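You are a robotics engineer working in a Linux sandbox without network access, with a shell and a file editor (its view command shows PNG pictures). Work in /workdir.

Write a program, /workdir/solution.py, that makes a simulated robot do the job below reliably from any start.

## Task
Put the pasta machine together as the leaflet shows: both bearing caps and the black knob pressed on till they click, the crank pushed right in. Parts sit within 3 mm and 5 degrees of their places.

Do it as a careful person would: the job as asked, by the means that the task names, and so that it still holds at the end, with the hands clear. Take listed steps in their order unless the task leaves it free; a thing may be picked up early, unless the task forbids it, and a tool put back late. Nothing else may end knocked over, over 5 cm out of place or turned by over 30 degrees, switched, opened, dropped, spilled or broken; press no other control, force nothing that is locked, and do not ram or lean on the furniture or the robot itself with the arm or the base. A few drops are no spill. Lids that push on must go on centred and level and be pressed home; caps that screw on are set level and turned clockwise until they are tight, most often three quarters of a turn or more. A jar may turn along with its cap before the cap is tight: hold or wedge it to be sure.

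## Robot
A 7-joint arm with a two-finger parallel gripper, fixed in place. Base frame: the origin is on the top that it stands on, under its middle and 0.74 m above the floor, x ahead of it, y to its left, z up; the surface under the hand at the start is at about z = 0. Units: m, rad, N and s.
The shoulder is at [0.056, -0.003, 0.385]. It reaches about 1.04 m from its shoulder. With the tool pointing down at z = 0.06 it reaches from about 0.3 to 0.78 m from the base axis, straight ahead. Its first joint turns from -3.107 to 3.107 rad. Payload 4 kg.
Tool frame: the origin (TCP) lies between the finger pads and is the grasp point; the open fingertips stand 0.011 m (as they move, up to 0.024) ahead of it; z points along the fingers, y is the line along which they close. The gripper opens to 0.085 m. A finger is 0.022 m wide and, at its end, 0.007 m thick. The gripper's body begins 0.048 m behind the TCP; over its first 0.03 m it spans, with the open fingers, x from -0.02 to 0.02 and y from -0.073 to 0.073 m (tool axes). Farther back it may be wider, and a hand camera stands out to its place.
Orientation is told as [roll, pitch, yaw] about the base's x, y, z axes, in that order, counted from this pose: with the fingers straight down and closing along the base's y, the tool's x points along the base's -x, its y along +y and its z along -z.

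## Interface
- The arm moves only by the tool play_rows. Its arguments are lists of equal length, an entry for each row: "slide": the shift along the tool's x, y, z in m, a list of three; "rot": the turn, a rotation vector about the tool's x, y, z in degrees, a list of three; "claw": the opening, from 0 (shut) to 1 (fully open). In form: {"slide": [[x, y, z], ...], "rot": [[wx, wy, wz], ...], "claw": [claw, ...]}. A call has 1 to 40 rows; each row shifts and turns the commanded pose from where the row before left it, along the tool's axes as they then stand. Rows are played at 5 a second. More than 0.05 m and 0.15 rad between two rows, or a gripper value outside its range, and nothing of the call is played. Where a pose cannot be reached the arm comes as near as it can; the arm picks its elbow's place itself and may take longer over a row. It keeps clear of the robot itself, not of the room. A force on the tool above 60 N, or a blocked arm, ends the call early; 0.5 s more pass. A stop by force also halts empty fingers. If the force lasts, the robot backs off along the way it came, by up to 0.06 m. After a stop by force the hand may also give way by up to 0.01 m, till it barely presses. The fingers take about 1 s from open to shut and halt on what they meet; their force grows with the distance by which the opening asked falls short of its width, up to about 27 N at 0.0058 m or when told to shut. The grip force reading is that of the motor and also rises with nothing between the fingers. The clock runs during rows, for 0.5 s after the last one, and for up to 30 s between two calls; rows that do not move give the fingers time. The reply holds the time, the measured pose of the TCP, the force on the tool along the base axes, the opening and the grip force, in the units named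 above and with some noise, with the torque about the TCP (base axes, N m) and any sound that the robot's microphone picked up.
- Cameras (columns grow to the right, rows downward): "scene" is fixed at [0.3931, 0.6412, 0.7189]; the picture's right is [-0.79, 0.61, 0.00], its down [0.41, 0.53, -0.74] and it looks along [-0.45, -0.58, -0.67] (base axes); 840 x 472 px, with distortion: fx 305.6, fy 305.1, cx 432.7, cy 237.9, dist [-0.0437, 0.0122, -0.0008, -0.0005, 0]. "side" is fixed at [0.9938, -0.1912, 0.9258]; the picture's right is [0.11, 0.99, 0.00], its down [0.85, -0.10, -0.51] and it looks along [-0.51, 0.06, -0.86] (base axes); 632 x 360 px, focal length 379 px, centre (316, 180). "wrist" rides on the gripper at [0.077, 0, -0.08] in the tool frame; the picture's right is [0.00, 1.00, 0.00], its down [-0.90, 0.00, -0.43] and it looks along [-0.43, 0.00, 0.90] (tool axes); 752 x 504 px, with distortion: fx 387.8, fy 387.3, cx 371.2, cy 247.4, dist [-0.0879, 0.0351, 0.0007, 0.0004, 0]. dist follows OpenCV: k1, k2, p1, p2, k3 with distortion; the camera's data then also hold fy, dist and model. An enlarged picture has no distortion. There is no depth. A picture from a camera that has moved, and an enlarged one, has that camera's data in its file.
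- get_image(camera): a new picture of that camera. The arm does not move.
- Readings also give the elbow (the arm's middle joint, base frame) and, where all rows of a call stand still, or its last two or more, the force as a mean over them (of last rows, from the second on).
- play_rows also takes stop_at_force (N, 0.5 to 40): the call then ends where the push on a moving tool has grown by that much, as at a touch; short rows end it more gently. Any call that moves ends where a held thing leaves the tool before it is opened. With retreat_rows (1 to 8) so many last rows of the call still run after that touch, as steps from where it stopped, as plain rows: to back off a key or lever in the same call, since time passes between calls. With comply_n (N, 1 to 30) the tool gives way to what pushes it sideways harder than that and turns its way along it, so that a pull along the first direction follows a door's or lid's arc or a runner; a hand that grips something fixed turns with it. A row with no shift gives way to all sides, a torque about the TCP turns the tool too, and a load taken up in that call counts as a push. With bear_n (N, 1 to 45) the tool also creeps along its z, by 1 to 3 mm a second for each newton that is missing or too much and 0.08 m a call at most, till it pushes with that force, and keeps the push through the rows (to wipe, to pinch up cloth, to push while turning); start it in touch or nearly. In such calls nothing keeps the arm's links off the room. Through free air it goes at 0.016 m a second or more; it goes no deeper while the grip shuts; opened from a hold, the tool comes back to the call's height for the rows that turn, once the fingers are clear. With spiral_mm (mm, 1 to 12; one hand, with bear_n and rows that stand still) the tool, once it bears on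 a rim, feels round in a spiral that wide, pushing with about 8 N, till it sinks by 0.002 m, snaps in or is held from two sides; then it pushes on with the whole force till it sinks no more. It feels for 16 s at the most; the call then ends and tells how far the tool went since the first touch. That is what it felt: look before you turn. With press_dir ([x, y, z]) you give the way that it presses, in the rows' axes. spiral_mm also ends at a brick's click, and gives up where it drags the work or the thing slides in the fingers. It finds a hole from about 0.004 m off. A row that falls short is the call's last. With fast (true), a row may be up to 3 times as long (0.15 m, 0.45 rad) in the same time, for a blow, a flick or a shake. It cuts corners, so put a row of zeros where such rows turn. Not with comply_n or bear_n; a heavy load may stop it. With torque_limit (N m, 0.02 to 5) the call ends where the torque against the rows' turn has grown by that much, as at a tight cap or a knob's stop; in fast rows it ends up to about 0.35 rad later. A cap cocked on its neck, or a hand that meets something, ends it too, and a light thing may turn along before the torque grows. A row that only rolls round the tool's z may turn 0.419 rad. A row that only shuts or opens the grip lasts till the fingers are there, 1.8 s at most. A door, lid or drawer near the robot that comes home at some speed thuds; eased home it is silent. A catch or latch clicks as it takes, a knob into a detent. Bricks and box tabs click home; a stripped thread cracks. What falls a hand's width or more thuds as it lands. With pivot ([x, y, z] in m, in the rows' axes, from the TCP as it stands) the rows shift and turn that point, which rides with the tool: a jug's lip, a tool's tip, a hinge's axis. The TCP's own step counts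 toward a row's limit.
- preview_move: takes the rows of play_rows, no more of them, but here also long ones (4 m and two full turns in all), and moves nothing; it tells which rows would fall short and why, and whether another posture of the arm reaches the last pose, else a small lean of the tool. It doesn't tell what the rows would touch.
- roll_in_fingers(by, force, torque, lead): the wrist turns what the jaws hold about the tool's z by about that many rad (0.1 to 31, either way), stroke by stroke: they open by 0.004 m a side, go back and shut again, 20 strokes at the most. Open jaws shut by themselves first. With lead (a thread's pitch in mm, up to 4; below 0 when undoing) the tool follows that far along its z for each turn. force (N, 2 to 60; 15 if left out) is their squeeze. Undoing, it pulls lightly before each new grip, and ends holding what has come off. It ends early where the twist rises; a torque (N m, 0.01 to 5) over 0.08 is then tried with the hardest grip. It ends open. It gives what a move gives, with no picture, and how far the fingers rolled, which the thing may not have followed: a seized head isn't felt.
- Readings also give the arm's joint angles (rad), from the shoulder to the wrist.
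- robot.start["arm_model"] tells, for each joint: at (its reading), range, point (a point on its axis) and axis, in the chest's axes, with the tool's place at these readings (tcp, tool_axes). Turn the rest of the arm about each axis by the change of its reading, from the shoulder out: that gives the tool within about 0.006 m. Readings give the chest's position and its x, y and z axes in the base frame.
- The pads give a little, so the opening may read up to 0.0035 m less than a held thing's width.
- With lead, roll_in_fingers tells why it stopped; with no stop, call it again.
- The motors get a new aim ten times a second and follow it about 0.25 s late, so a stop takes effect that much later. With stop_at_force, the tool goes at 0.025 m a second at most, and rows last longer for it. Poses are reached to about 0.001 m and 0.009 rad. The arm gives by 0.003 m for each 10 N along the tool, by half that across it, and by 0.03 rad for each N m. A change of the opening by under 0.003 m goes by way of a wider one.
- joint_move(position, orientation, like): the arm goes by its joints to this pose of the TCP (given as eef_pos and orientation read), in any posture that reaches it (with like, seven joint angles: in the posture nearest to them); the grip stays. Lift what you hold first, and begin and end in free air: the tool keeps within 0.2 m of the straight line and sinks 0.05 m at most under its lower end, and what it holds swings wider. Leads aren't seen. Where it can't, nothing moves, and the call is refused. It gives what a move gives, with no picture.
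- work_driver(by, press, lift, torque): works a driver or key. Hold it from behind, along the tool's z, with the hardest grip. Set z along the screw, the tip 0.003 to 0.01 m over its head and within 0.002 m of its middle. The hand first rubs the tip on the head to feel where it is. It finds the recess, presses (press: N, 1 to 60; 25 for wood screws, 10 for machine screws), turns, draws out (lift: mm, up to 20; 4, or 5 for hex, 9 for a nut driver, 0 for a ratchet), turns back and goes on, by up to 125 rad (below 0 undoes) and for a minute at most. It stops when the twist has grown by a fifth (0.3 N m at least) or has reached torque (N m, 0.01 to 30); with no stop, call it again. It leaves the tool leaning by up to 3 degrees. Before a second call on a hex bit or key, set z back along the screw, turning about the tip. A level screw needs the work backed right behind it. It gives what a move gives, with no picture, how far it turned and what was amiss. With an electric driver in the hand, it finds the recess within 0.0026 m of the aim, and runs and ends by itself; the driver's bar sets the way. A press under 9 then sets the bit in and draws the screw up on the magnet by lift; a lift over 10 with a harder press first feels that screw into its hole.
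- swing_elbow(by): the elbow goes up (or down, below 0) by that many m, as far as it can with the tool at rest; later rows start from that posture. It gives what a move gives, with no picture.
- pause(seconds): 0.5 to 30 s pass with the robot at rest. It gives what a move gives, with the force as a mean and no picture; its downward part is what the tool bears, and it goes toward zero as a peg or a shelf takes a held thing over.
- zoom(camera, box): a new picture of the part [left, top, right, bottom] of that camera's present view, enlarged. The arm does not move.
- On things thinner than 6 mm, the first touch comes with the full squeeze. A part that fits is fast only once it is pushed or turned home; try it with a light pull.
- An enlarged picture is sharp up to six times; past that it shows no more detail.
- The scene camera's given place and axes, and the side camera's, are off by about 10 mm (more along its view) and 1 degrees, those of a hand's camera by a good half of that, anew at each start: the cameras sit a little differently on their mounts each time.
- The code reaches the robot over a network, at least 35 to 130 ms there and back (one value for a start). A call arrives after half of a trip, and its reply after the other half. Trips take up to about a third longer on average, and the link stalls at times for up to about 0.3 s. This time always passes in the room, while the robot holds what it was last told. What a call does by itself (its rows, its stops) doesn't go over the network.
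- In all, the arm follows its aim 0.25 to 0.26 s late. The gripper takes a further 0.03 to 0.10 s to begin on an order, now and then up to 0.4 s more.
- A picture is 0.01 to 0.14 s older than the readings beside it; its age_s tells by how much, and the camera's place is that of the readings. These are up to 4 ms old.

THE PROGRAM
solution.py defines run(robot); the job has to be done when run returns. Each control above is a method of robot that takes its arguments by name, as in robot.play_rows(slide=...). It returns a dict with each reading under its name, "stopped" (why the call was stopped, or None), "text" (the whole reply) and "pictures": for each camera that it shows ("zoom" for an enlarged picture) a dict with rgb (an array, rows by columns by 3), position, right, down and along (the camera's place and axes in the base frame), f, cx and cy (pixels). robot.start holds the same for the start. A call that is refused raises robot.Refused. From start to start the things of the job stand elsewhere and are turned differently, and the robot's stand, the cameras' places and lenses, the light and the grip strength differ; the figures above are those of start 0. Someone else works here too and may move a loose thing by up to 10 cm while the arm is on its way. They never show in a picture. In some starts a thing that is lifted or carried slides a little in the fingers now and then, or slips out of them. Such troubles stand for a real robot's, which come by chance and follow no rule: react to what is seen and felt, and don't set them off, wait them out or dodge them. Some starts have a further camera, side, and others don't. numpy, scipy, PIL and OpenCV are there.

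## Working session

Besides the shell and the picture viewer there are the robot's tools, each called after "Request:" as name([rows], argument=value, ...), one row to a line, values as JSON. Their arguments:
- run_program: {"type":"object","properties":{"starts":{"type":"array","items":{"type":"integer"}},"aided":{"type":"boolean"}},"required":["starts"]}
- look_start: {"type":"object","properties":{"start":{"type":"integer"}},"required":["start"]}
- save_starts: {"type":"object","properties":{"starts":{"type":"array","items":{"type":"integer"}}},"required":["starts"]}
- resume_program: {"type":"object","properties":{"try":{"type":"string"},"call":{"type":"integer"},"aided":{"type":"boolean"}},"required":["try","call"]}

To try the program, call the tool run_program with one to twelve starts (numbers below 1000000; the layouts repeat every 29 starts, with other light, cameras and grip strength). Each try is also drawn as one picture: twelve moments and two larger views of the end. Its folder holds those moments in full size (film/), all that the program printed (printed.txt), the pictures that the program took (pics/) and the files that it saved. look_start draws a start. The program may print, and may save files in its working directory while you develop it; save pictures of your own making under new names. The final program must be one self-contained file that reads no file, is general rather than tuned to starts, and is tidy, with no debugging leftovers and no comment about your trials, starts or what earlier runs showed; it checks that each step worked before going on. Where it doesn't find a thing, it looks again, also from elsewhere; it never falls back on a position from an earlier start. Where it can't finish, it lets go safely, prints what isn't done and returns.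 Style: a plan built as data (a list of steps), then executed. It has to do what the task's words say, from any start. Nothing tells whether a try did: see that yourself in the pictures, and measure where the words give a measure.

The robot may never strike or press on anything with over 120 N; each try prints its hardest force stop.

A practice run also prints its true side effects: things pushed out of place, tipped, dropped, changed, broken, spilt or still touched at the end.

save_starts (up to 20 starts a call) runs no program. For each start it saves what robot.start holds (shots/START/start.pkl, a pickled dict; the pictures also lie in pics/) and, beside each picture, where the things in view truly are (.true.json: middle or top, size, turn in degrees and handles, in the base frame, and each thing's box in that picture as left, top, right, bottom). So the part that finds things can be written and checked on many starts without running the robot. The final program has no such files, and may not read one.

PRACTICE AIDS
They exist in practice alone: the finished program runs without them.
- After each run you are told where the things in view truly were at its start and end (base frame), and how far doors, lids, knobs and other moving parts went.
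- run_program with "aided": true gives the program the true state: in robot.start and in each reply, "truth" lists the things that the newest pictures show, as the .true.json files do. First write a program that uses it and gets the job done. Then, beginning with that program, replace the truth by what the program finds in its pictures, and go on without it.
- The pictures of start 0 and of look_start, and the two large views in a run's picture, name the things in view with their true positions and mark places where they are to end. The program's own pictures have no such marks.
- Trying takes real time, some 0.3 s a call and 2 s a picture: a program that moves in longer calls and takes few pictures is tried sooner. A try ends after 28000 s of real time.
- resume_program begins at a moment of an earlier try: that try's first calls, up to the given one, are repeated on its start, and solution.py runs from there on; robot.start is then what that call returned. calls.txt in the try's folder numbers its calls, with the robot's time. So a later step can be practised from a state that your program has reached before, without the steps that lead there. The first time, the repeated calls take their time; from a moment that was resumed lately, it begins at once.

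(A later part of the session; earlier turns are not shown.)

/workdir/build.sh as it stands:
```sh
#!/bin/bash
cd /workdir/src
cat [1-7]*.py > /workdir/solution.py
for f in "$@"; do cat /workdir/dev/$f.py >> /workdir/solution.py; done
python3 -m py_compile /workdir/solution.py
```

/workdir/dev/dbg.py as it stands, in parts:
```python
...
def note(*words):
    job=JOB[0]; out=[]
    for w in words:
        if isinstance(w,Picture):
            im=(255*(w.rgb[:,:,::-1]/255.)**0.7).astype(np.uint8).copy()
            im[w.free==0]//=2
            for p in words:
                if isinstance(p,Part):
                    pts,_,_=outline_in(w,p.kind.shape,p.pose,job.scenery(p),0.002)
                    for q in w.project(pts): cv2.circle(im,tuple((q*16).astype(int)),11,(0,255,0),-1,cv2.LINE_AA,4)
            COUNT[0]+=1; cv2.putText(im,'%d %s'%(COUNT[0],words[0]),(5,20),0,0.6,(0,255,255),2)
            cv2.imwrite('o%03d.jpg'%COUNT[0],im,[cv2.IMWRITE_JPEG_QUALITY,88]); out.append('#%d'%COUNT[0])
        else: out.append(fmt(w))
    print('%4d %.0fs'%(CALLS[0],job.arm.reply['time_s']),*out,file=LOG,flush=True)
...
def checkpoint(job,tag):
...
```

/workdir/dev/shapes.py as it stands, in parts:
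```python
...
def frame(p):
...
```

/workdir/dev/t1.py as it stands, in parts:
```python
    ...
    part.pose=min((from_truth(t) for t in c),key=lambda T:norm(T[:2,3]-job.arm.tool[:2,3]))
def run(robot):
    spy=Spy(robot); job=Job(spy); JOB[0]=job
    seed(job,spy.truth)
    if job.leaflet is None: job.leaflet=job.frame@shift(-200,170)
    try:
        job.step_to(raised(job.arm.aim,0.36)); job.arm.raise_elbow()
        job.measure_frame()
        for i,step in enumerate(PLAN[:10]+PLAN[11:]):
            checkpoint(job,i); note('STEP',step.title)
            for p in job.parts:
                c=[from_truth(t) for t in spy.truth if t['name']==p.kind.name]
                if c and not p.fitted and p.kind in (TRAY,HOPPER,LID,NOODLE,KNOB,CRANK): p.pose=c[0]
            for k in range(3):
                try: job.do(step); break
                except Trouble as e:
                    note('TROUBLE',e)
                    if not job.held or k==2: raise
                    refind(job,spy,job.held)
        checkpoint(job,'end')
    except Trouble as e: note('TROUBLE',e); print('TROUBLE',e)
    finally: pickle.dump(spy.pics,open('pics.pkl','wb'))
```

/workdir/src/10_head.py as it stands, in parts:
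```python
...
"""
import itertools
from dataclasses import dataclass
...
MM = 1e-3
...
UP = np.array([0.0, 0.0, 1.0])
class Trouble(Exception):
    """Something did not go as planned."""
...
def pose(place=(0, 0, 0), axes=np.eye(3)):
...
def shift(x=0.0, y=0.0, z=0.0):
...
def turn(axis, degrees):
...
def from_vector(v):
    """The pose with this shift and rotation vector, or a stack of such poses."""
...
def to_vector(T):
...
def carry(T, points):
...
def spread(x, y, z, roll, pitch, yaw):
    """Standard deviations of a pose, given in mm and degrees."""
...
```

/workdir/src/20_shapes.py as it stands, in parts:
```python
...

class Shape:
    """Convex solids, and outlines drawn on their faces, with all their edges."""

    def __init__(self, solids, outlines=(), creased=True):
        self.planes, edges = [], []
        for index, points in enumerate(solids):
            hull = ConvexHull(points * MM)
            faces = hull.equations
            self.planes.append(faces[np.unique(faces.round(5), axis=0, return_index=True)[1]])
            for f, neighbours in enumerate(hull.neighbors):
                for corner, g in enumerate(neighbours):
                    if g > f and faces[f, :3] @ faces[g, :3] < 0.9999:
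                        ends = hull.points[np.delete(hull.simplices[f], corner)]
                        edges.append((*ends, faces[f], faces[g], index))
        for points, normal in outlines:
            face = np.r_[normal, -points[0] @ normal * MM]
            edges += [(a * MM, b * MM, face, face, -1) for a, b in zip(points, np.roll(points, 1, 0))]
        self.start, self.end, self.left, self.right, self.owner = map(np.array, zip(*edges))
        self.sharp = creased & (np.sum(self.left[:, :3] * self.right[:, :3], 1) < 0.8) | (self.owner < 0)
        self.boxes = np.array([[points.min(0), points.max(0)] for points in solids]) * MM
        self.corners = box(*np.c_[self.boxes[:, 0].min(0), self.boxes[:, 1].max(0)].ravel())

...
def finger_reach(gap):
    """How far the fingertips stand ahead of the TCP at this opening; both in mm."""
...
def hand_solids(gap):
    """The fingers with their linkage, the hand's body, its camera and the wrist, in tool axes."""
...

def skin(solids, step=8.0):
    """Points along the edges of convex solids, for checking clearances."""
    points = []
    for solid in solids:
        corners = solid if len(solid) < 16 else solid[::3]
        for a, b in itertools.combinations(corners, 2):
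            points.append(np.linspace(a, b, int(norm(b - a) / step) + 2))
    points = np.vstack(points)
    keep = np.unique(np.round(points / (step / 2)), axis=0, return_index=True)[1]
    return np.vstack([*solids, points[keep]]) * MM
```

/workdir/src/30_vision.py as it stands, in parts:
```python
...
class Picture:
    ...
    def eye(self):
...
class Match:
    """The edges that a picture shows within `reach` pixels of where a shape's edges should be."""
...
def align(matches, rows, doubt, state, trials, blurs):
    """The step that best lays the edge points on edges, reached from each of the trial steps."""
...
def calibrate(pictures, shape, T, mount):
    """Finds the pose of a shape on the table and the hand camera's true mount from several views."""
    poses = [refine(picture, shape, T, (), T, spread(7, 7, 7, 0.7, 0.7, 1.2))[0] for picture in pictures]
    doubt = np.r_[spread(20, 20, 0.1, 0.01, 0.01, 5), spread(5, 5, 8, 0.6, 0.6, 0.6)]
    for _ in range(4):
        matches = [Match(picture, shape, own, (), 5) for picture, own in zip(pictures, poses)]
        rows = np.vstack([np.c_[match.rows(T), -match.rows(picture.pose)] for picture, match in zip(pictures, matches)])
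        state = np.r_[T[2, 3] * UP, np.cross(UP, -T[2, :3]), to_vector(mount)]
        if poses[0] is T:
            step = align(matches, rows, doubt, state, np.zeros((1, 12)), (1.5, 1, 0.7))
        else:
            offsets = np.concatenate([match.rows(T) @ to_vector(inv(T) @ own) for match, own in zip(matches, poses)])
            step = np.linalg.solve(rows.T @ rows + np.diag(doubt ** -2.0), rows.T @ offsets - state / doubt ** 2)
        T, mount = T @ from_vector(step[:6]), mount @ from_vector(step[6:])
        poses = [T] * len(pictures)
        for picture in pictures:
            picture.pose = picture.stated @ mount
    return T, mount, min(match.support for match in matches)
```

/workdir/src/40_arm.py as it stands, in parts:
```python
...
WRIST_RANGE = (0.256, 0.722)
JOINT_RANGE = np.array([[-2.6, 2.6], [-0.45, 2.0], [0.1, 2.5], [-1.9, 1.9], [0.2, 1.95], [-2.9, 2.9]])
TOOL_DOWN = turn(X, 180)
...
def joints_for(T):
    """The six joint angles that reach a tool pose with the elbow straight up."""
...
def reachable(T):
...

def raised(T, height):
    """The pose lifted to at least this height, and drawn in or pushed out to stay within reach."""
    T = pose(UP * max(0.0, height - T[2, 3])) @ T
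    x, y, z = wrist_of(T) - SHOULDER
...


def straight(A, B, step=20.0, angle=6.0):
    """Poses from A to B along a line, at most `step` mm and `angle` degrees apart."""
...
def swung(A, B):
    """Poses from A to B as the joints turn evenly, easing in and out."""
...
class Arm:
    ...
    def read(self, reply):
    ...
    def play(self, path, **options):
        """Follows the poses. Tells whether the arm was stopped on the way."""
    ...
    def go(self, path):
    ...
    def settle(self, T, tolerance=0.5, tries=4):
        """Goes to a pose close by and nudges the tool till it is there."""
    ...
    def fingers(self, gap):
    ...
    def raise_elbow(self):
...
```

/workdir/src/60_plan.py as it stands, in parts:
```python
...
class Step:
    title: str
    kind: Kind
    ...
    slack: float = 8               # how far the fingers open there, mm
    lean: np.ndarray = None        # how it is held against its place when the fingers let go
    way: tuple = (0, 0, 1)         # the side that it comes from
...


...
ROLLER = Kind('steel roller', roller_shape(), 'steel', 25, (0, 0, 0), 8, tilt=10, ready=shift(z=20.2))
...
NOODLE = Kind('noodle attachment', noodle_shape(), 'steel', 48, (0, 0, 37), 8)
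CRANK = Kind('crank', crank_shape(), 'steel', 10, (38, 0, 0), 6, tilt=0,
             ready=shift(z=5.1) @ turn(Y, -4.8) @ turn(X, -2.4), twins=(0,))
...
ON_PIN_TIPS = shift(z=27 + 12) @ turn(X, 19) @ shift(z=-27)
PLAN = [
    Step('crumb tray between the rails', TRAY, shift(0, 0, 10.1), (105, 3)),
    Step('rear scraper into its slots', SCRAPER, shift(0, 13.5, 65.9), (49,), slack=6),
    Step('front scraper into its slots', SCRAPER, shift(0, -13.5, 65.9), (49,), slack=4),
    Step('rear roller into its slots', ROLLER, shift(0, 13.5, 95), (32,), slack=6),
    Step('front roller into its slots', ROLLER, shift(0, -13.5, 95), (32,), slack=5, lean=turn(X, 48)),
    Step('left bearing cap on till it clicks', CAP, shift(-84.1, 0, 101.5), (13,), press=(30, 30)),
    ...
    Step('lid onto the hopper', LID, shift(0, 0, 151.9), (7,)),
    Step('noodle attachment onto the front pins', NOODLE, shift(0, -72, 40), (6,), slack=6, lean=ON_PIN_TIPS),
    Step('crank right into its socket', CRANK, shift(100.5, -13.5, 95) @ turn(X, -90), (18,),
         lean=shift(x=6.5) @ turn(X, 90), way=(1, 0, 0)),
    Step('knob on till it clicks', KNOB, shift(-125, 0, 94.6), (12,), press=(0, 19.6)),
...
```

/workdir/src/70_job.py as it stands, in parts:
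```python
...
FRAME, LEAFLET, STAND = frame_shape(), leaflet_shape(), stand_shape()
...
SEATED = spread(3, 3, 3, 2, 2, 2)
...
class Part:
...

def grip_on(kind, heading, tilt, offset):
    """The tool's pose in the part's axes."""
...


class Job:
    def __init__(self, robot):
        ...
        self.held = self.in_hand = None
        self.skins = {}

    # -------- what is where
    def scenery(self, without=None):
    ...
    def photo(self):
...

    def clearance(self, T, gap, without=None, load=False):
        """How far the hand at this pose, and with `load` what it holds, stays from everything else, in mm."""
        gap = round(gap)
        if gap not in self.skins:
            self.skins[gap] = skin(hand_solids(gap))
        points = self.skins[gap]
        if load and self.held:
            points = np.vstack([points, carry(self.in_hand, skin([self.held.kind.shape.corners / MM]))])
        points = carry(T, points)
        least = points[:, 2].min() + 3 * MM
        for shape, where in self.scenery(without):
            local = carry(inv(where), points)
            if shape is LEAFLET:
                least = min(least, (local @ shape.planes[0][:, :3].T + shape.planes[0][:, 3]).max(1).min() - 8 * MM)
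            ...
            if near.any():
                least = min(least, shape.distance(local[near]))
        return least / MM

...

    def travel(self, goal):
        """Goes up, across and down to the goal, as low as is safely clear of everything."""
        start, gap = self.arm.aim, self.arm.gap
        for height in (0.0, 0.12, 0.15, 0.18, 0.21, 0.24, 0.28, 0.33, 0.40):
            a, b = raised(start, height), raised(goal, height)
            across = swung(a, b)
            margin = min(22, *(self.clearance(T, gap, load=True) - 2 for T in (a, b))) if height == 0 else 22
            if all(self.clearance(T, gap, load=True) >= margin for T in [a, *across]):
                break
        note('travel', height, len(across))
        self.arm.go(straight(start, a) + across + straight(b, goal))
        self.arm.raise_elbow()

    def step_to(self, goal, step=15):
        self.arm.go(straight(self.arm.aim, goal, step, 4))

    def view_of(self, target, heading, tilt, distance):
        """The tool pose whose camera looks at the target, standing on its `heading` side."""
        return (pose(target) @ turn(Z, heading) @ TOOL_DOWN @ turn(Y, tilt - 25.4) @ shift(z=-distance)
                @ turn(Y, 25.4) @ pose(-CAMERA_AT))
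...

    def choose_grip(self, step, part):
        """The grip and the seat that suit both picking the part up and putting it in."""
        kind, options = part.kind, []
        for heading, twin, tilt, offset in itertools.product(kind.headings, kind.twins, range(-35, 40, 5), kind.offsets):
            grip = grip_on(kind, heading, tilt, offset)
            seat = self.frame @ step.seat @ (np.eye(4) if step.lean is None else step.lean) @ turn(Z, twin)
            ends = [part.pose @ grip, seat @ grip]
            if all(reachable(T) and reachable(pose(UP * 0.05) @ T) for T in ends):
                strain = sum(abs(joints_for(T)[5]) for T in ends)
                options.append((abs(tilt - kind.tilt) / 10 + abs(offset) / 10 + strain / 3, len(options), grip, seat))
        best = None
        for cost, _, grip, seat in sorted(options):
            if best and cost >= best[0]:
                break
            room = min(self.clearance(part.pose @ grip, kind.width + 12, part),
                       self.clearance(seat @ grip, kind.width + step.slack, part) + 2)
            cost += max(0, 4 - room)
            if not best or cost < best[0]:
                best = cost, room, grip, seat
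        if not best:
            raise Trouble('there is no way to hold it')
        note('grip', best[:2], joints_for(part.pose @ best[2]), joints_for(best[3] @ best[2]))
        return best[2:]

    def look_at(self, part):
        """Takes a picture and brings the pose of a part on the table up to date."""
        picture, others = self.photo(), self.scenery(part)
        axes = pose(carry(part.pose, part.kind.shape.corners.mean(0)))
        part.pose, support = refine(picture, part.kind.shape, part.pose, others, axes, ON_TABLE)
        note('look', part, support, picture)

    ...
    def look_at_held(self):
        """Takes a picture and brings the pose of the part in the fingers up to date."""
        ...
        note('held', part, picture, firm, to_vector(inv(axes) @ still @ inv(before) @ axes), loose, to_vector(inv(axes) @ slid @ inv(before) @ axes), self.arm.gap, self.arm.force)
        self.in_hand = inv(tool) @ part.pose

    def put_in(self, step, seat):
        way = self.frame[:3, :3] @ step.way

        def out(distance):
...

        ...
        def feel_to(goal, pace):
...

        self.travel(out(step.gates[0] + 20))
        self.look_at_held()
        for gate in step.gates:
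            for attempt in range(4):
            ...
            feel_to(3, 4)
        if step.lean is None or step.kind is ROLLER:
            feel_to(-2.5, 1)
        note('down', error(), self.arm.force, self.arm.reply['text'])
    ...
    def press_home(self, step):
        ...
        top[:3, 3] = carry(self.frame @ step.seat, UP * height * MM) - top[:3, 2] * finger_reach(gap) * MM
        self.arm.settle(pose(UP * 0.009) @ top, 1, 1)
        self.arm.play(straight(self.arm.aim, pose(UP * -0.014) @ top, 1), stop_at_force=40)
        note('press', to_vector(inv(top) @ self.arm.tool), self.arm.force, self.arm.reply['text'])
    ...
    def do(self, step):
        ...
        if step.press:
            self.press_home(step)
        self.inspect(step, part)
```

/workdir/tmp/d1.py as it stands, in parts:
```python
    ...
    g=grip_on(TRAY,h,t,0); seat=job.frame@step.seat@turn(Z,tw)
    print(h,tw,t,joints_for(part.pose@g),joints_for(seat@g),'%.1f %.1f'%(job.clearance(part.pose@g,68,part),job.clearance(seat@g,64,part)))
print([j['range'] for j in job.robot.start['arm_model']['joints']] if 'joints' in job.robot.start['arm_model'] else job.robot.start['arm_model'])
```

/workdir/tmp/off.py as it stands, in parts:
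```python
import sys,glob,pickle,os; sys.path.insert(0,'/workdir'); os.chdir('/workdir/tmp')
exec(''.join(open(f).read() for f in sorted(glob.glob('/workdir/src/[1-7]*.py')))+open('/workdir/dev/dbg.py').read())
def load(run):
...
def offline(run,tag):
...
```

View /workdir/tmp/a.png

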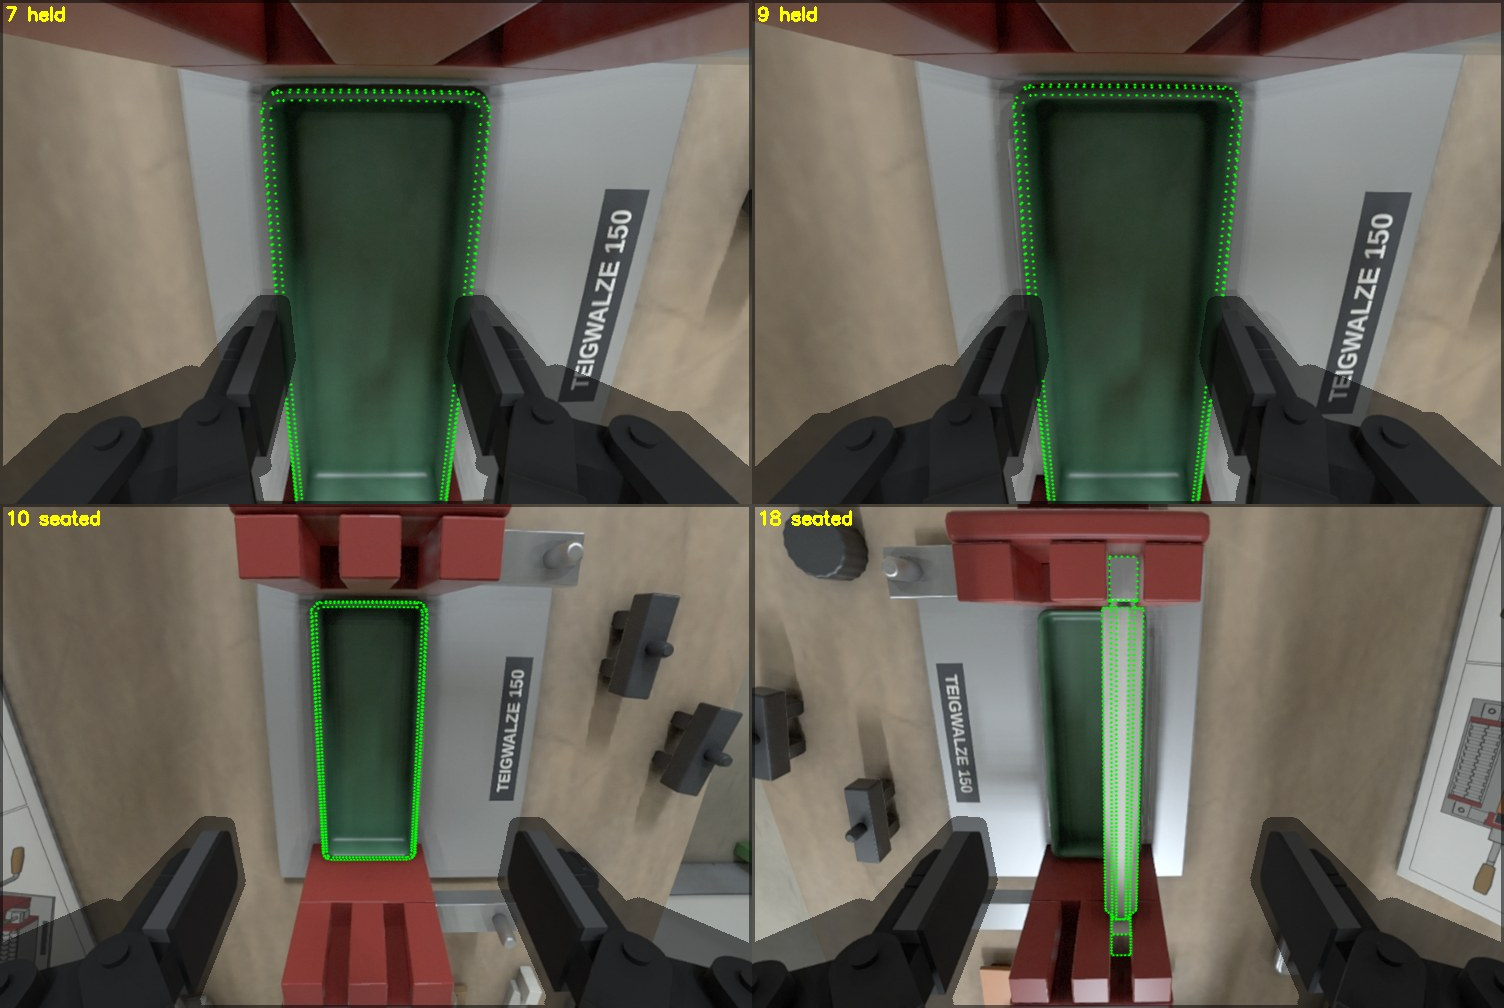

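```bash
cd /workdir; python3 - <<'E'
import ast
def put(path,name,new,cls=None):
    s=open(path).read(); body=ast.parse(s).body
    if cls: body=[n for n in body if getattr(n,'name','')==cls][0].body
    fn=[n for n in body if getattr(n,'name','')==name][0]
    L=s.split('\n'); L[fn.lineno-1-len(getattr(fn,'decorator_list',[])):fn.end_lineno]=new.strip('\n').split('\n') if new else []
    open(path,'w').write('\n'.join(L))
open('tmp/ed.py','w').write('''import ast,os
os.chdir('/workdir')
def put(path,name,new,cls=None):
    s=open(path).read(); body=ast.parse(s).body
    if cls: body=[n for n in body if getattr(n,'name','')==cls][0].body
    fn=[n for n in body if getattr(n,'name','')==name][0]
    L=s.split('\\n'); L[fn.lineno-1-len(getattr(fn,'decorator_list',[])):fn.end_lineno]=new.strip('\\n').split('\\n') if new else []
    open(path,'w').write('\\n'.join(L))
def sub(path,a,b,count=1):
    s=open(path).read(); assert a in s,a; open(path,'w').write(s.replace(a,b) if count==0 else s.replace(a,b,count))
S,V,A,F,P,J=['src/%s.py'%n for n in ('20_shapes','30_vision','40_arm','50_find','60_plan','70_job')]
''')
E
cd tmp; python3 - <<'E'
from ed import *
put(S,'distance','''
    def distance(self, points, limit):
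        """About how near the points come to the shape, up to `limit`."""
        points = points[np.all((points > self.corners[0] - limit) & (points < self.corners[-1] + limit), 1)]
        for planes, (low, high) in zip(self.planes, self.boxes):
            outside = np.maximum(low - points, points - high)
            to_box = norm(np.maximum(outside, 0), axis=1) + np.minimum(outside.max(1), 0)
            near = to_box < limit
            if near.any():
                limit = min(limit, np.maximum(to_box[near], (points[near] @ planes[:, :3].T + planes[:, 3]).max(1)).min())
        return limit
''','Shape')
sub(S,"        self.boxes = np.array(","        self.skin = skin(solids)\n        self.boxes = np.array(")
put(S,'skin','')
sub(S,"class Shape:",'''def skin(solids, step=8.0):
    """Points over convex solids, for checking clearances."""
    points = []
    for solid in solids:
        corners = solid[::1 + len(solid) // 17]
        points += [np.linspace(a, b, int(norm(b - a) / step) + 2) for a, b in itertools.combinations(corners, 2)]
    points = np.vstack([*solids, *points])
    return points[np.unique(np.round(points / (step / 2)), axis=0, return_index=True)[1]] * MM


class Shape:''')
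put(V,'refine','''
def refine(pictures, shape, T, others, axes, doubt, wide=True):
    """Moves the pose, within `doubt` about the given axes, till the edges match. Gives pose and support."""
    random, change = np.random.default_rng(0), np.eye(4)
    rounds = [(40, 80, 1.0, (4, 2.5, 1.5)), (14, 30, 0.3, (2.5, 1.5, 1))] if wide else []
    for reach, count, share, blurs in rounds + [(6, 1, 0, (1.5, 1)), (4, 1, 0, (1, 0.7))]:
        matches = [Match(picture, shape, axes @ change @ inv(axes) @ T, others, reach) for picture in pictures]
        trials = random.normal(size=(count, 6)) * doubt * share
        trials[0] = 0
        rows = np.vstack([match.rows(axes) for match in matches])
        change = from_vector(align(matches, rows, doubt, to_vector(change), trials, blurs)) @ change
    return axes @ change @ inv(axes) @ T, np.mean([match.support for match in matches])
''')
sub(V,"[refine(picture, shape","[refine([picture], shape")
sub(A,"[0.2, 1.95], [-2.9, 2.9]]","[0.12, 1.95], [-2.95, 2.95]]")
sub(P,"    lean: np.ndarray = None        # how it is held against its place when the fingers let go","    leans: tuple = (np.eye(4),)    # how it may be held against that place when the fingers let go")
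sub(P,"lean=turn(X, 48)","leans=(turn(X, 48), turn(X, 55))")
sub(P,"lean=ON_PIN_TIPS","leans=(ON_PIN_TIPS,)")
sub(P,"lean=shift(x=6.5) @ turn(X, 90)","leans=tuple(shift(x=6.5) @ turn(X, angle) for angle in (45, 60, 75, 90))")
sub(P,"(38, 0, 0)","(35, 0, 0)")
put(J,'clearance','''
    def clearance(self, T, gap, without=None, load=False):
        """How far the hand at this pose, and with `load` what it holds, stays from everything else, in mm."""
        points = hand_skin(round(gap))
        if load and self.held:
            points = np.vstack([points, carry(self.in_hand, self.held.kind.shape.skin)])
        points = carry(T, points)
        least = min(points[:, 2].min() + MM, 30 * MM)
        for shape, where in self.scenery(without):
            margin = 8 * MM if shape is LEAFLET else 0
            least = shape.distance(carry(inv(where), points), least + margin) - margin
        return least / MM
''','Job')
put(J,'travel','''
    def travel(self, goal):
        """Goes up, across and down to the goal, as low as is safely clear of everything."""
        def room(poses):
            return min(self.clearance(T, self.arm.gap, load=True) for T in poses)
        start = self.arm.aim
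        leaving, arriving = (min(room([T]) - 3, 6) for T in (start, goal))
        if arriving < -2:
            raise Trouble('there is no room for the hand')
        for height in (0.0, 0.09, 0.12, 0.15, 0.18, 0.21, 0.24, 0.28, 0.33, 0.40):
            a, b = raised(start, height), raised(goal, height)
            up, across, down = straight(start, a), swung(a, b), straight(b, goal)
            if room([a, b]) >= 15 and room(across) >= 15 and room(up) >= leaving and room(down) >= arriving:
                note('travel', height, len(across))
                self.arm.go(up + across + down)
                self.arm.raise_elbow()
                return
        raise Trouble('there is no clear way')
''','Job')
put(J,'choose_grip','''
    def choose_grip(self, step, part):
        """The grip and the seat that suit both picking the part up and putting it in."""
        kind, options = part.kind, []
        for heading, tilt, offset in itertools.product(kind.headings, range(-35, 40, 5), kind.offsets):
            grip = grip_on(kind, heading, tilt, offset)
            if not within_reach(part.pose @ grip):
                continue
            for twin, (rank, lean) in itertools.product(kind.twins, enumerate(step.leans)):
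                seat = self.frame @ step.seat @ lean @ turn(Z, twin)
                if within_reach(seat @ grip):
                    cost = abs(tilt - kind.tilt) / 10 + abs(offset) / 10 + rank + strain(part.pose @ grip) + strain(seat @ grip)
                    options.append((cost, len(options), grip, seat))
        best = None
        for cost, _, grip, seat in sorted(options):
            if best and cost >= best[0]:
                break
            room = min(self.clearance(part.pose @ grip, kind.width + 12, part),
                       self.clearance(seat @ grip, kind.width + step.slack, part) + 2)
            cost += max(0, 5 - room)
            if room > 0 and (not best or cost < best[0]):
                best = cost, room, grip, seat
        if not best:
            raise Trouble('there is no way to hold it')
        note('grip', best[:2], best[2], joints_for(part.pose @ best[2]), joints_for(best[3] @ best[2]))
        return best[2:]
''','Job')
sub(A,"def raised(",'''def within_reach(T):
    return reachable(T) and reachable(pose(UP * 0.05) @ T)


def strain(T):
    """How awkward the wrist's posture is."""
    twist, bend, roll = np.abs(joints_for(T)[3:])
    return roll / 3 + max(0, twist - 1) + 10 * max(0, 0.25 - bend)


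def raised(''')
sub(J,"        self.skins = {}\n","")
sub(J,"def grip_on(","@functools.cache\ndef hand_skin(gap):\n    return skin(hand_solids(gap))\n\n\ndef grip_on(")
sub('src/10_head.py',"import itertools","import functools\nimport itertools")
sub(J,"refine(picture,","refine([picture],",0)
sub(J,"""        if step.lean is None or step.kind is ROLLER:
            feel_to(-2.5, 1)""","        feel_to(-2.5, 1)")
sub(J,"""        self.travel(out(step.gates[0] + 20))
        self.look_at_held()
""","""        self.travel(out(step.gates[0] + 22))
        picture = self.look_at_held()
        local, support = refine([picture], FRAME, self.frame, [*self.scenery()[3:], (self.held.kind.shape, self.held.pose)], self.frame, spread(2, 2, 0.05, 0.01, 0.01, 0.5))
        note('local', to_vector(inv(self.frame) @ local), support)
""")
sub(J,"        self.in_hand = inv(tool) @ part.pose\n\n    def put_in","        self.in_hand = inv(tool) @ part.pose\n        return picture\n\n    def put_in")
sub(J,"pose(UP * -0.014) @ top","pose(UP * -0.024) @ top")
sub(J,"self.arm.settle(pose(UP * 0.009) @ top, 1, 1)","self.arm.settle(pose(UP * 0.010) @ top, 1, 1)")
put(J,'inspect','''
    def push_crank_in(self, step):
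        """Takes the hanging crank by its arm, which sets that upright, and pushes it right in."""
        seat = self.frame @ step.seat
        part = [p for p in self.parts if p.kind is CRANK][0]
        self.inspect(step, part)
        grips = [seat @ shift(52 + 4.5, 22, 0) @ turn(X, -90) @ turn(Z, heading) @ shift(z=-finger_reach(10)) for heading in (0, 180)]
        grip = min((T for T in grips if within_reach(T)), key=strain)
        self.travel(pose(UP * 0.06) @ grip)
        self.arm.fingers(70)
        self.arm.play(straight(self.arm.aim, grip, 4), stop_at_force=6)
        self.arm.settle(grip)
        self.arm.fingers(0)
        note('regrip', self.arm.gap, self.arm.force, self.arm.reply['text'])
        inward = -seat[:3, 0]
        self.arm.play(straight(self.arm.aim, pose(inward * 0.012) @ grip, 0.7), stop_at_force=8)
        note('pushed', to_vector(inv(grip) @ self.arm.tool), self.arm.force, self.arm.reply['text'])
        self.arm.fingers(30)
        self.step_to(pose(UP * 0.04) @ self.arm.aim)

    def look_from(self, target, views):
        """A picture of the target from the first of these views (heading, tilt, distance) that can be had."""
        for view in views:
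            T = self.view_of(target, *view)
            if reachable(T) and self.clearance(T, 85) > 15:
                self.travel(T)
                return self.photo()
        raise Trouble('there is no place to look from')

    def inspect(self, step, part):
        seat = self.frame @ step.seat
        self.travel(raised(self.arm.aim, max(self.arm.aim[2, 3] + 0.035, 0.15)))
        self.arm.fingers(85)
        middle = carry(seat, part.kind.shape.corners.mean(0))
        front = np.degrees(np.arctan2(*-self.frame[1::-1, 1]))
        pictures = [self.photo(), self.look_from(middle, [(front + h, t, d) for d in (180, 220, 260) for t in (-20, -10) for h in (0, 25, -25)])]
        for picture in pictures:
            T, support = refine([picture], part.kind.shape, seat, self.scenery(part), seat, SEATED)
            note('single', Part(part.kind, T), support, picture, to_vector(inv(seat) @ T))
        part.pose, support = refine(pictures, part.kind.shape, seat, self.scenery(part), seat, SEATED)
        note('seated', part, support, to_vector(inv(seat) @ part.pose))
''','Job')
sub(J,"        self.inspect(step, part)\n","        self.inspect(step, part)\n",1)
sub(J,"            self.press_home(step)\n","            self.press_home(step)\n        if step.kind is CRANK:\n            self.push_crank_in(step)\n")
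sub('dev/dbg.py',"job.scenery(p),0.002)","[(s,T) for s,T in job.scenery(p) if s is not p.kind.shape],0.002)")
sub('dev/t1.py',"enumerate(PLAN[:10]+PLAN[11:])","[(i,PLAN[i]) for i in ORDER]")
sub('dev/t1.py',"def run(robot)","ORDER=range(12)\ndef run(robot)")
sub('dev/t1.py',"if not job.held or k==2: raise","if not job.held or k==2 or 'left the tool' not in str(e): raise")
sub('dev/t1.py',"checkpoint(job,i); note('STEP',step.title)","checkpoint(job,i); note('STEP',step.title,[(t['name'],t['centre'],t['size'],t['yaw'],t['tilt']) for t in spy.truth if i and t['name'] in (PLAN[i-1].kind.name,'pasta machine frame')])")
E
cd /workdir; echo "ORDER=[10,9,11]" > dev/o.py; ./build.sh dbg t1 o; cd tmp; cat > d2.py <<'E'
from off import *
import time
for run in ('013_start0','013_start1','013_start2'):
  job=offline(run,0); job.arm.reply={'time_s':0}
  for step in PLAN:
    part = min((p for p in job.parts if p.kind is step.kind and not p.fitted), key=lambda p: norm(p.pose[:3, 3]))
    t=time.time()
    try: job.choose_grip(step,part)
    except Trouble as e: note(step.title,e)
    note(step.kind.name,time.time()-t)
    part.pose=job.frame@step.seat; part.fitted=True
E
python3 d2.py; cat log.txt | cut -c8-220 | paste - -
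```

```text
 grip (2.99 7.99) <[ 3.4   0.   29.76] [180. -10.   0.]> [ 0.19  0.9   2.09  0.47  0.29 -2.75] [-0.48  0.94  1.8   0.09  0.58 -2.93]	 crumb tray 0.07
 grip (3.26 2.50) <[-3.22 -0.   26.37] [180.  -5. 180.]> [-0.39  1.3   0.81 -0.04  0.95  0.37] [-0.46  0.74  2.06 -0.11  0.26  0.42]	 scraper 0.09
 grip (3.40 2.50) <[-3.22 -0.   26.37] [180.  -5. 180.]> [-0.3   1.4   0.57 -0.06  1.1   0.7 ] [-0.4   0.75  2.03 -0.12  0.29  0.5 ]	 scraper 0.08
 grip (0.74 6.70) <[ 1.48 -0.   16.87] [180.  -5. 180.]> [-0.58  1.2   1.02 -0.03  0.84  0.31] [-0.46  0.68  2.07 -0.09  0.31  0.41]	 steel roller 0.03
 grip (4.82 0.77) <[ 3.09 -0.   17.55] [180. -10. 180.]> [-0.48  1.19  1.06 -0.1   0.73  0.46] [ 0.08  1.07  1.59 -0.72  1.18  1.31]	 steel roller 0.34
 grip (0.33 7.16) <[-0.   -0.   37.08] [180.   0. 180.]> [-0.2   0.97  1.68 -0.    0.49 -0.71] [-0.5   0.77  1.67 -0.    0.71  0.28]	 bearing cap 0.03
 grip (0.33 7.16) <[-0.   -0.   37.08] [180.   0. 180.]> [-0.06  0.99  1.62 -0.    0.54 -0.57] [-0.37  0.56  2.21 -0.    0.37  0.42]	 bearing cap 0.01
 grip (0.76 30.00) <[ 0.74 -0.   49.18] [180. -10. 180.]> [-0.71  1.19  1.03 -0.05  0.76  0.21] [-0.4   0.54  2.11 -0.2   0.33  0.57]	 hopper 0.01
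 grip (2.59 7.80) <[-3.76 -0.   39.03] [180.  15. 180.]> [-0.03  0.88  2.24  0.57  0.28  0.05] [-0.5   0.7   1.64  0.08  1.06  0.23]	 hopper lid 0.02
 grip (4.34 7.67) <[-7.63 -0.   53.35] [180.  25. 180.]> [-0.34  0.92  2.44  0.92  0.27 -0.41] [-0.26  1.11  1.17 -0.04  1.4   0.62]	 noodle attachment 0.03
 grip (7.64 0.32) <[35.  0. 18.] [180.   0.   0.]> [-1.01  0.9   2.2   0.13  0.14  2.74] [-1.1   0.95  2.44  1.52  0.74  1.21]	 crank 0.28
 grip (0.13 7.52) <[-0.    0.   28.93] [180.   0.  30.]> [-0.16  1.08  1.38 -0.    0.68  0.14] [-0.53  0.86  1.52 -0.    0.76  0.26]	 gap knob 0.31
 grip (2.95 7.99) <[ 3.4   0.   29.76] [180. -10.   0.]> [ 0.21  0.91  2.06  0.51  0.31 -2.62] [-0.48  0.94  1.8   0.09  0.58 -2.93]	 crumb tray 0.06
 grip (3.31 2.50) <[-3.22 -0.   26.37] [180.  -5. 180.]> [-0.41  1.43  0.49 -0.04  1.14  0.5 ] [-0.46  0.74  2.06 -0.11  0.26  0.43]	 scraper 0.04
 grip (4.67 2.50) <[-1.29 -0.   27.05] [180. -10. 180.]> [-0.31  1.38  0.62 -0.11  0.99  0.62] [-0.46  0.83  1.78  0.09  0.7  -2.89]	 scraper 0.08
 grip (0.71 6.70) <[ 1.48 -0.   16.87] [180.  -5. 180.]> [-0.58  1.25  0.89 -0.02  0.91  0.22] [-0.46  0.68  2.07 -0.09  0.31  0.41]	 steel roller 0.01
 grip (4.78 0.77) <[ 3.09 -0.   17.55] [180. -10. 180.]> [-0.48  1.23  0.97 -0.07  0.78  0.35] [ 0.08  1.07  1.59 -0.72  1.18  1.31]	 steel roller 0.29
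 grip (0.36 7.16) <[-0.   -0.   37.08] [180.   0. 180.]> [-0.09  0.92  1.87 -0.    0.36 -0.79] [-0.5   0.77  1.67  0.    0.71  0.28]	 bearing cap 0.02
 grip (0.35 7.16) <[-0.   -0.   37.08] [180.   0. 180.]> [-0.09  1.    1.58 -0.    0.56 -0.64] [-0.37  0.56  2.21  0.    0.37  0.42]	 bearing cap 0.02
 grip (0.80 30.00) <[ 0.74 -0.   49.18] [180. -10. 180.]> [-0.8   1.21  0.98  0.07  0.79 -0.32] [-0.4   0.54  2.11 -0.2   0.33  0.57]	 hopper 0.01
 grip (3.12 7.80) <[-5.21 -0.   39.31] [180.  20. 180.]> [-0.06  0.91  2.3   0.89  0.31 -0.14] [-0.52  0.75  1.55  0.1   1.18  0.21]	 hopper lid 0.01
 grip (5.28 5.93) <[-11.29  -0.    53.12] [180.  35. 180.]> [-0.45  1.    2.39  0.68  0.4  -0.28] [-0.31  1.23  0.95  0.03  1.64  0.57]	 noodle attachment 0.01
 grip (6.23 0.75) <[29.63 -0.   20.03] [180.  15. 180.]> [-0.89  0.94  2.25  0.13  0.3  -0.14] [-1.    0.94  2.19  0.98  0.83 -1.3 ]	 crank 0.14
 grip (0.14 7.52) <[ 0.    0.   28.93] [180.   0.   0.]> [-0.27  1.09  1.36 -0.    0.69  0.16] [-0.53  0.86  1.52  0.    0.76  0.26]	 gap knob 0.28
 grip (3.18 7.99) <[ 3.4   0.   29.76] [180. -10.   0.]> [ 0.35  0.9   2.15  0.73  0.23 -2.78] [-0.48  0.94  1.8   0.1   0.58 -2.92]	 crumb tray 0.07
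 grip (3.28 2.50) <[-3.22 -0.   26.37] [180.  -5. 180.]> [-0.4   1.36  0.66 -0.04  1.04  0.4 ] [-0.46  0.74  2.06 -0.11  0.26  0.43]	 scraper 0.05
 grip (4.65 2.50) <[-1.29 -0.   27.05] [180. -10. 180.]> [-0.34  1.39  0.62 -0.1   0.99  0.57] [-0.46  0.83  1.78  0.09  0.7  -2.89]	 scraper 0.07
 grip (0.73 6.70) <[ 1.48 -0.   16.87] [180.  -5. 180.]> [-0.57  1.27  0.85 -0.03  0.94  0.29] [-0.46  0.68  2.07 -0.09  0.31  0.42]	 steel roller 0.01
 grip (4.80 0.77) <[ 3.09 -0.   17.55] [180. -10. 180.]> [-0.47  1.26  0.9  -0.09  0.83  0.42] [ 0.08  1.07  1.59 -0.72  1.19  1.31]	 steel roller 0.29
 grip (0.49 7.16) <[-0.   -0.   37.08] [180.   0. 180.]> [-0.01  0.93  1.83 -0.    0.39 -1.18] [-0.5   0.77  1.67  0.    0.7   0.28]	 bearing cap 0.02
 grip (0.29 7.16) <[-0.   -0.   37.08] [180.   0. 180.]> [-0.15  1.06  1.41 -0.    0.68 -0.45] [-0.37  0.56  2.21  0.    0.37  0.42]	 bearing cap 0.01
 grip (0.78 5.33) <[ 0.74 -0.   49.18] [180. -10. 180.]> [-0.78  1.12  1.2   0.06  0.65 -0.27] [-0.4   0.54  2.11 -0.2   0.33  0.57]	 hopper 0.01
 grip (3.12 7.80) <[-5.21 -0.   39.31] [180.  20. 180.]> [-0.03  0.91  2.3   0.9   0.3  -0.16] [-0.52  0.75  1.55  0.1   1.18  0.21]	 hopper lid 0.01
 grip (4.28 7.67) <[-7.63 -0.   53.35] [180.  25. 180.]> [-0.26  0.91  2.39  0.66  0.31 -0.22] [-0.26  1.11  1.17 -0.04  1.4   0.62]	 noodle attachment 0.01
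 grip (6.23 0.75) <[29.63 -0.   20.03] [180.  15. 180.]> [-0.76  0.94  2.22  0.08  0.33 -0.13] [-1.    0.94  2.19  0.98  0.83 -1.3 ]	 crank 0.14
 grip (0.14 7.52) <[-0.    0.   28.93] [180.   0.  60.]> [-0.31  1.14  1.21 -0.    0.79 -0.15] [-0.53  0.86  1.52  0.    0.76  0.26]	 gap knob 0.26
```

```bash
cd /workdir/tmp; python3 - <<'E'
from ed import *
sub(J,"least = min(points[:, 2].min() + MM, 30 * MM)","lowest = points[:, 2].min()\n        least = min(lowest + 5 * MM * (lowest > 0), 30 * MM)")
E
cd ..; ./build.sh dbg t1 o; python3 -c "import solution"
```

```text
(no output)
```

Request:
run_program(starts=[0,1,2], aided=true)

```text
start 0: the program ran to its end; ended at 85 s after 38 calls; force stops 0; side effects: mill crank is still touched; picture: runs/014_start0/film.png
truly, at the start (base frame, m): crumb tray middle [0.391, 0.101, 0.01], turned 142.0 degrees; scraper middle [0.745, -0.231, 0.012], turned 124.0 degrees; steel roller middle [0.66, -0.338, 0.02], turned 40.0 degrees; scraper middle [0.703, -0.27, 0.012], turned 138.0 degrees; steel roller middle [0.615, -0.376, 0.02], turned 40.0 degrees; hopper middle [0.582, -0.459, 0.023], turned 129.0 degrees; hopper lid middle [0.325, 0.04, 0.017], turned 143.0 degrees; noodle attachment middle [0.223, 0.017, 0.026], turned 130.0 degrees; crank middle [0.187, -0.269, 0.009], turned 138.0 degrees; bearing cap middle [0.545, -0.098, 0.021], turned -151.0 degrees; bearing cap middle [0.571, -0.031, 0.021], turned -151.0 degrees; gap knob middle [0.623, -0.089, 0.01], turned -47.0 degrees; leaflet middle [0.394, -0.508, 0.133], turned 132.0 degrees; pasta machine frame middle [0.455, -0.172, 0.058], turned 135.0 degrees
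truly, at the end (base frame, m): crumb tray middle [0.391, 0.101, 0.01], turned 142.0 degrees; scraper middle [0.745, -0.231, 0.012], turned 124.0 degrees; steel roller middle [0.66, -0.338, 0.02], turned 40.0 degrees; scraper middle [0.703, -0.27, 0.012], turned 138.0 degrees; steel roller middle [0.615, -0.376, 0.02], turned 40.0 degrees; hopper middle [0.582, -0.459, 0.023], turned 129.0 degrees; hopper lid middle [0.325, 0.04, 0.017], turned 143.0 degrees; noodle attachment middle [0.223, 0.017, 0.026], turned 130.0 degrees; crank middle [0.187, -0.268, 0.039], turned 138.0 degrees; bearing cap middle [0.545, -0.098, 0.021], turned -151.0 degrees; bearing cap middle [0.571, -0.031, 0.021], turned -151.0 degrees; gap knob middle [0.623, -0.089, 0.01], turned -47.0 degrees; pasta machine frame middle [0.455, -0.172, 0.058], turned 135.0 degrees; leaflet middle [0.394, -0.508, 0.133], turned 132.0 degrees; roller rest middle [0.638, -0.357, 0.007], turned 130.0 degrees
TROUBLE there is no room for the hand

start 1: the program ran to its end; ended at 73 s after 35 calls; force stops 0; side effects: mill crank is still touched; picture: runs/014_start1/film.png
truly, at the start (base frame, m): crumb tray middle [0.405, 0.116, 0.01], turned 133.0 degrees; scraper middle [0.76, -0.251, 0.012], turned 130.0 degrees; steel roller middle [0.677, -0.342, 0.02], turned 45.0 degrees; scraper middle [0.727, -0.303, 0.012], turned 129.0 degrees; steel roller middle [0.635, -0.385, 0.02], turned 45.0 degrees; hopper middle [0.559, -0.495, 0.023], turned 150.0 degrees; hopper lid middle [0.296, 0.062, 0.017], turned 133.0 degrees; noodle attachment middle [0.19, 0.026, 0.026], turned 129.0 degrees; crank middle [0.158, -0.159, 0.009], turned 129.0 degrees; bearing cap middle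 [0.579, -0.045, 0.021], turned -148.0 degrees; bearing cap middle [0.502, -0.039, 0.021], turned -140.0 degrees; gap knob middle [0.612, -0.154, 0.01], turned -25.0 degrees; leaflet middle [0.286, -0.475, 0.133], turned 137.0 degrees; pasta machine frame middle [0.455, -0.173, 0.058], turned 135.0 degrees
truly, at the end (base frame, m): crumb tray middle [0.405, 0.116, 0.01], turned 133.0 degrees; scraper middle [0.76, -0.251, 0.012], turned 130.0 degrees; steel roller middle [0.677, -0.342, 0.02], turned 45.0 degrees; scraper middle [0.727, -0.303, 0.012], turned 129.0 degrees; steel roller middle [0.635, -0.385, 0.02], turned 45.0 degrees; hopper middle [0.559, -0.495, 0.023], turned 150.0 degrees; hopper lid middle [0.296, 0.062, 0.017], turned 133.0 degrees; noodle attachment middle [0.19, 0.026, 0.026], turned 129.0 degrees; crank middle [0.157, -0.159, 0.039], turned 129.0 degrees; bearing cap middle [0.579, -0.045, 0.021], turned -148.0 degrees; bearing cap middle [0.502, -0.039, 0.021], turned -140.0 degrees; gap knob middle [0.612, -0.154, 0.01], turned -25.0 degrees; pasta machine frame middle [0.455, -0.173, 0.058], turned 135.0 degrees; leaflet middle [0.286, -0.475, 0.133], turned 137.0 degrees
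TROUBLE there is no room for the hand

start 2: the program ran to its end; ended at 76 s after 36 calls; force stops 0; side effects: mill crank is still touched; picture: runs/014_start2/film.png
truly, at the start (base frame, m): crumb tray middle [0.358, 0.158, 0.01], turned 138.0 degrees; scraper middle [0.754, -0.272, 0.012], turned 131.0 degrees; steel roller middle [0.689, -0.342, 0.02], turned 42.0 degrees; scraper middle [0.716, -0.288, 0.012], turned 135.0 degrees; steel roller middle [0.644, -0.382, 0.02], turned 42.0 degrees; hopper middle [0.537, -0.459, 0.023], turned 148.0 degrees; hopper lid middle [0.292, 0.069, 0.017], turned 135.0 degrees; noodle attachment middle [0.23, 0.018, 0.026], turned 139.0 degrees; crank middle [0.182, -0.157, 0.009], turned 139.0 degrees; bearing cap middle [0.617, -0.086, 0.021], turned -163.0 degrees; bearing cap middle [0.515, -0.006, 0.021], turned -113.0 degrees; gap knob middle [0.637, -0.185, 0.01], turned -69.0 degrees; pasta machine frame middle [0.455, -0.172, 0.058], turned 135.0 degrees; roller rest middle [0.667, -0.362, 0.007], turned 132.0 degrees
truly, at the end (base frame, m): crumb tray middle [0.358, 0.158, 0.01], turned 138.0 degrees; scraper middle [0.754, -0.272, 0.012], turned 131.0 degrees; steel roller middle [0.689, -0.342, 0.02], turned 42.0 degrees; scraper middle [0.716, -0.288, 0.012], turned 135.0 degrees; steel roller middle [0.644, -0.382, 0.02], turned 42.0 degrees; hopper middle [0.537, -0.459, 0.023], turned 148.0 degrees; hopper lid middle [0.292, 0.069, 0.017], turned 135.0 degrees; noodle attachment middle [0.23, 0.018, 0.026], turned 139.0 degrees; crank middle [0.182, -0.156, 0.033], turned 139.0 degrees; bearing cap middle [0.617, -0.086, 0.021], turned -163.0 degrees; bearing cap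 middle [0.515, -0.006, 0.021], turned -113.0 degrees; gap knob middle [0.637, -0.185, 0.01], turned -69.0 degrees; pasta machine frame middle [0.455, -0.172, 0.058], turned 135.0 degrees; leaflet middle [0.313, -0.515, 0.133], turned 143.0 degrees
TROUBLE there is no room for the hand
```

```bash
cd /workdir; tail -5 runs/014_start2/log.txt | cut -c1-250; echo "ORDER=[9,10,11]" > dev/o.py; ./build.sh dbg t1 o
```

```text
  30 69s look crank<[ 253.64 -170.61    5.06] [ -2.4   -4.79 139.07]> 0.74 #2
  34 74s closed 9.80 29.60 [ 0.2 -0.5  0. ] [[ 0.18 -0.17 -0.09] [-0.01 -0.11 -0.12]]
  36 76s held crank<[ 252.15 -169.77   36.62] [ -5.85   1.18 138.83]> #3 0.16 [[0.2  0.16 0.04] [ 0.1   0.03 -0.18]] 0.77 [[-0.95  0.01  2.99] [ 3.27  5.98 -1.08]] 9.80 [-0.4 -0.4 -1. ]
  36 76s TROUBLE there is no room for the hand
  36 76s TROUBLE there is no room for the hand
```

Request:
run_program(starts=[0,2], aided=true)

```text
start 0: the program ran to its end; ended at 124 s after 66 calls; force stops 0; side effects: none; picture: runs/015_start0/film.png
truly, at the start (base frame, m): crumb tray middle [0.391, 0.101, 0.01], turned 142.0 degrees; scraper middle [0.745, -0.231, 0.012], turned 124.0 degrees; steel roller middle [0.66, -0.338, 0.02], turned 40.0 degrees; scraper middle [0.703, -0.27, 0.012], turned 138.0 degrees; steel roller middle [0.615, -0.376, 0.02], turned 40.0 degrees; hopper middle [0.582, -0.459, 0.023], turned 129.0 degrees; hopper lid middle [0.325, 0.04, 0.017], turned 143.0 degrees; noodle attachment middle [0.223, 0.017, 0.026], turned 130.0 degrees; crank middle [0.187, -0.269, 0.009], turned 138.0 degrees; bearing cap middle [0.545, -0.098, 0.021], turned -151.0 degrees; bearing cap middle [0.571, -0.031, 0.021], turned -151.0 degrees; gap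 knob middle [0.623, -0.089, 0.01], turned -47.0 degrees; leaflet middle [0.394, -0.508, 0.133], turned 132.0 degrees; pasta machine frame middle [0.455, -0.172, 0.058], turned 135.0 degrees
truly, at the end (base frame, m): crumb tray middle [0.391, 0.101, 0.01], turned 142.0 degrees; scraper middle [0.745, -0.231, 0.012], turned 124.0 degrees; steel roller middle [0.66, -0.338, 0.02], turned 40.0 degrees; scraper middle [0.703, -0.27, 0.012], turned 138.0 degrees; steel roller middle [0.615, -0.376, 0.02], turned 40.0 degrees; hopper middle [0.582, -0.459, 0.023], turned 129.0 degrees; hopper lid middle [0.325, 0.04, 0.017], turned 143.0 degrees; noodle attachment middle [0.485, -0.129, 0.066], turned 135.0 degrees; crank middle [0.187, -0.269, 0.009], turned 138.0 degrees; bearing cap middle [0.545, -0.098, 0.021], turned -151.0 degrees; bearing cap middle [0.571, -0.031, 0.021], turned -151.0 degrees; gap knob middle [0.623, -0.089, 0.01], turned -47.0 degrees; pasta machine frame middle [0.455, -0.172, 0.058], turned 135.0 degrees; leaflet middle [0.394, -0.508, 0.133], turned 132.0 degrees; roller rest middle [0.638, -0.357, 0.007], turned 130.0 degrees
TROUBLE the fingers met something on the way down

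start 2: the program ran to its end; ended at 121 s after 68 calls; force stops 0; side effects: mill crank is still touched; picture: runs/015_start2/film.png
truly, at the start (base frame, m): crumb tray middle [0.358, 0.158, 0.01], turned 138.0 degrees; scraper middle [0.754, -0.272, 0.012], turned 131.0 degrees; steel roller middle [0.689, -0.342, 0.02], turned 42.0 degrees; scraper middle [0.716, -0.288, 0.012], turned 135.0 degrees; steel roller middle [0.644, -0.382, 0.02], turned 42.0 degrees; hopper middle [0.537, -0.459, 0.023], turned 148.0 degrees; hopper lid middle [0.292, 0.069, 0.017], turned 135.0 degrees; noodle attachment middle [0.23, 0.018, 0.026], turned 139.0 degrees; crank middle [0.182, -0.157, 0.009], turned 139.0 degrees; bearing cap middle [0.617, -0.086, 0.021], turned -163.0 degrees; bearing cap middle [0.515, -0.006, 0.021], turned -113.0 degrees; gap knob middle [0.637, -0.185, 0.01], turned -69.0 degrees; pasta machine frame middle [0.455, -0.172, 0.058], turned 135.0 degrees; roller rest middle [0.667, -0.362, 0.007], turned 132.0 degrees
truly, at the end (base frame, m): crumb tray middle [0.358, 0.158, 0.01], turned 138.0 degrees; scraper middle [0.754, -0.272, 0.012], turned 131.0 degrees; steel roller middle [0.689, -0.342, 0.02], turned 42.0 degrees; scraper middle [0.716, -0.288, 0.012], turned 135.0 degrees; steel roller middle [0.644, -0.382, 0.02], turned 42.0 degrees; hopper middle [0.537, -0.459, 0.023], turned 148.0 degrees; hopper lid middle [0.292, 0.069, 0.017], turned 135.0 degrees; noodle attachment middle [0.485, -0.129, 0.066], turned 135.0 degrees; crank middle [0.182, -0.157, 0.039], turned 139.0 degrees; bearing cap middle [0.617, -0.086, 0.021], turned -163.0 degrees; bearing cap middle [0.515, -0.006, 0.021], turned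 -113.0 degrees; gap knob middle [0.637, -0.185, 0.01], turned -69.0 degrees; pasta machine frame middle [0.455, -0.172, 0.058], turned 135.0 degrees; leaflet middle [0.313, -0.515, 0.133], turned 143.0 degrees
TROUBLE there is no clear way
```

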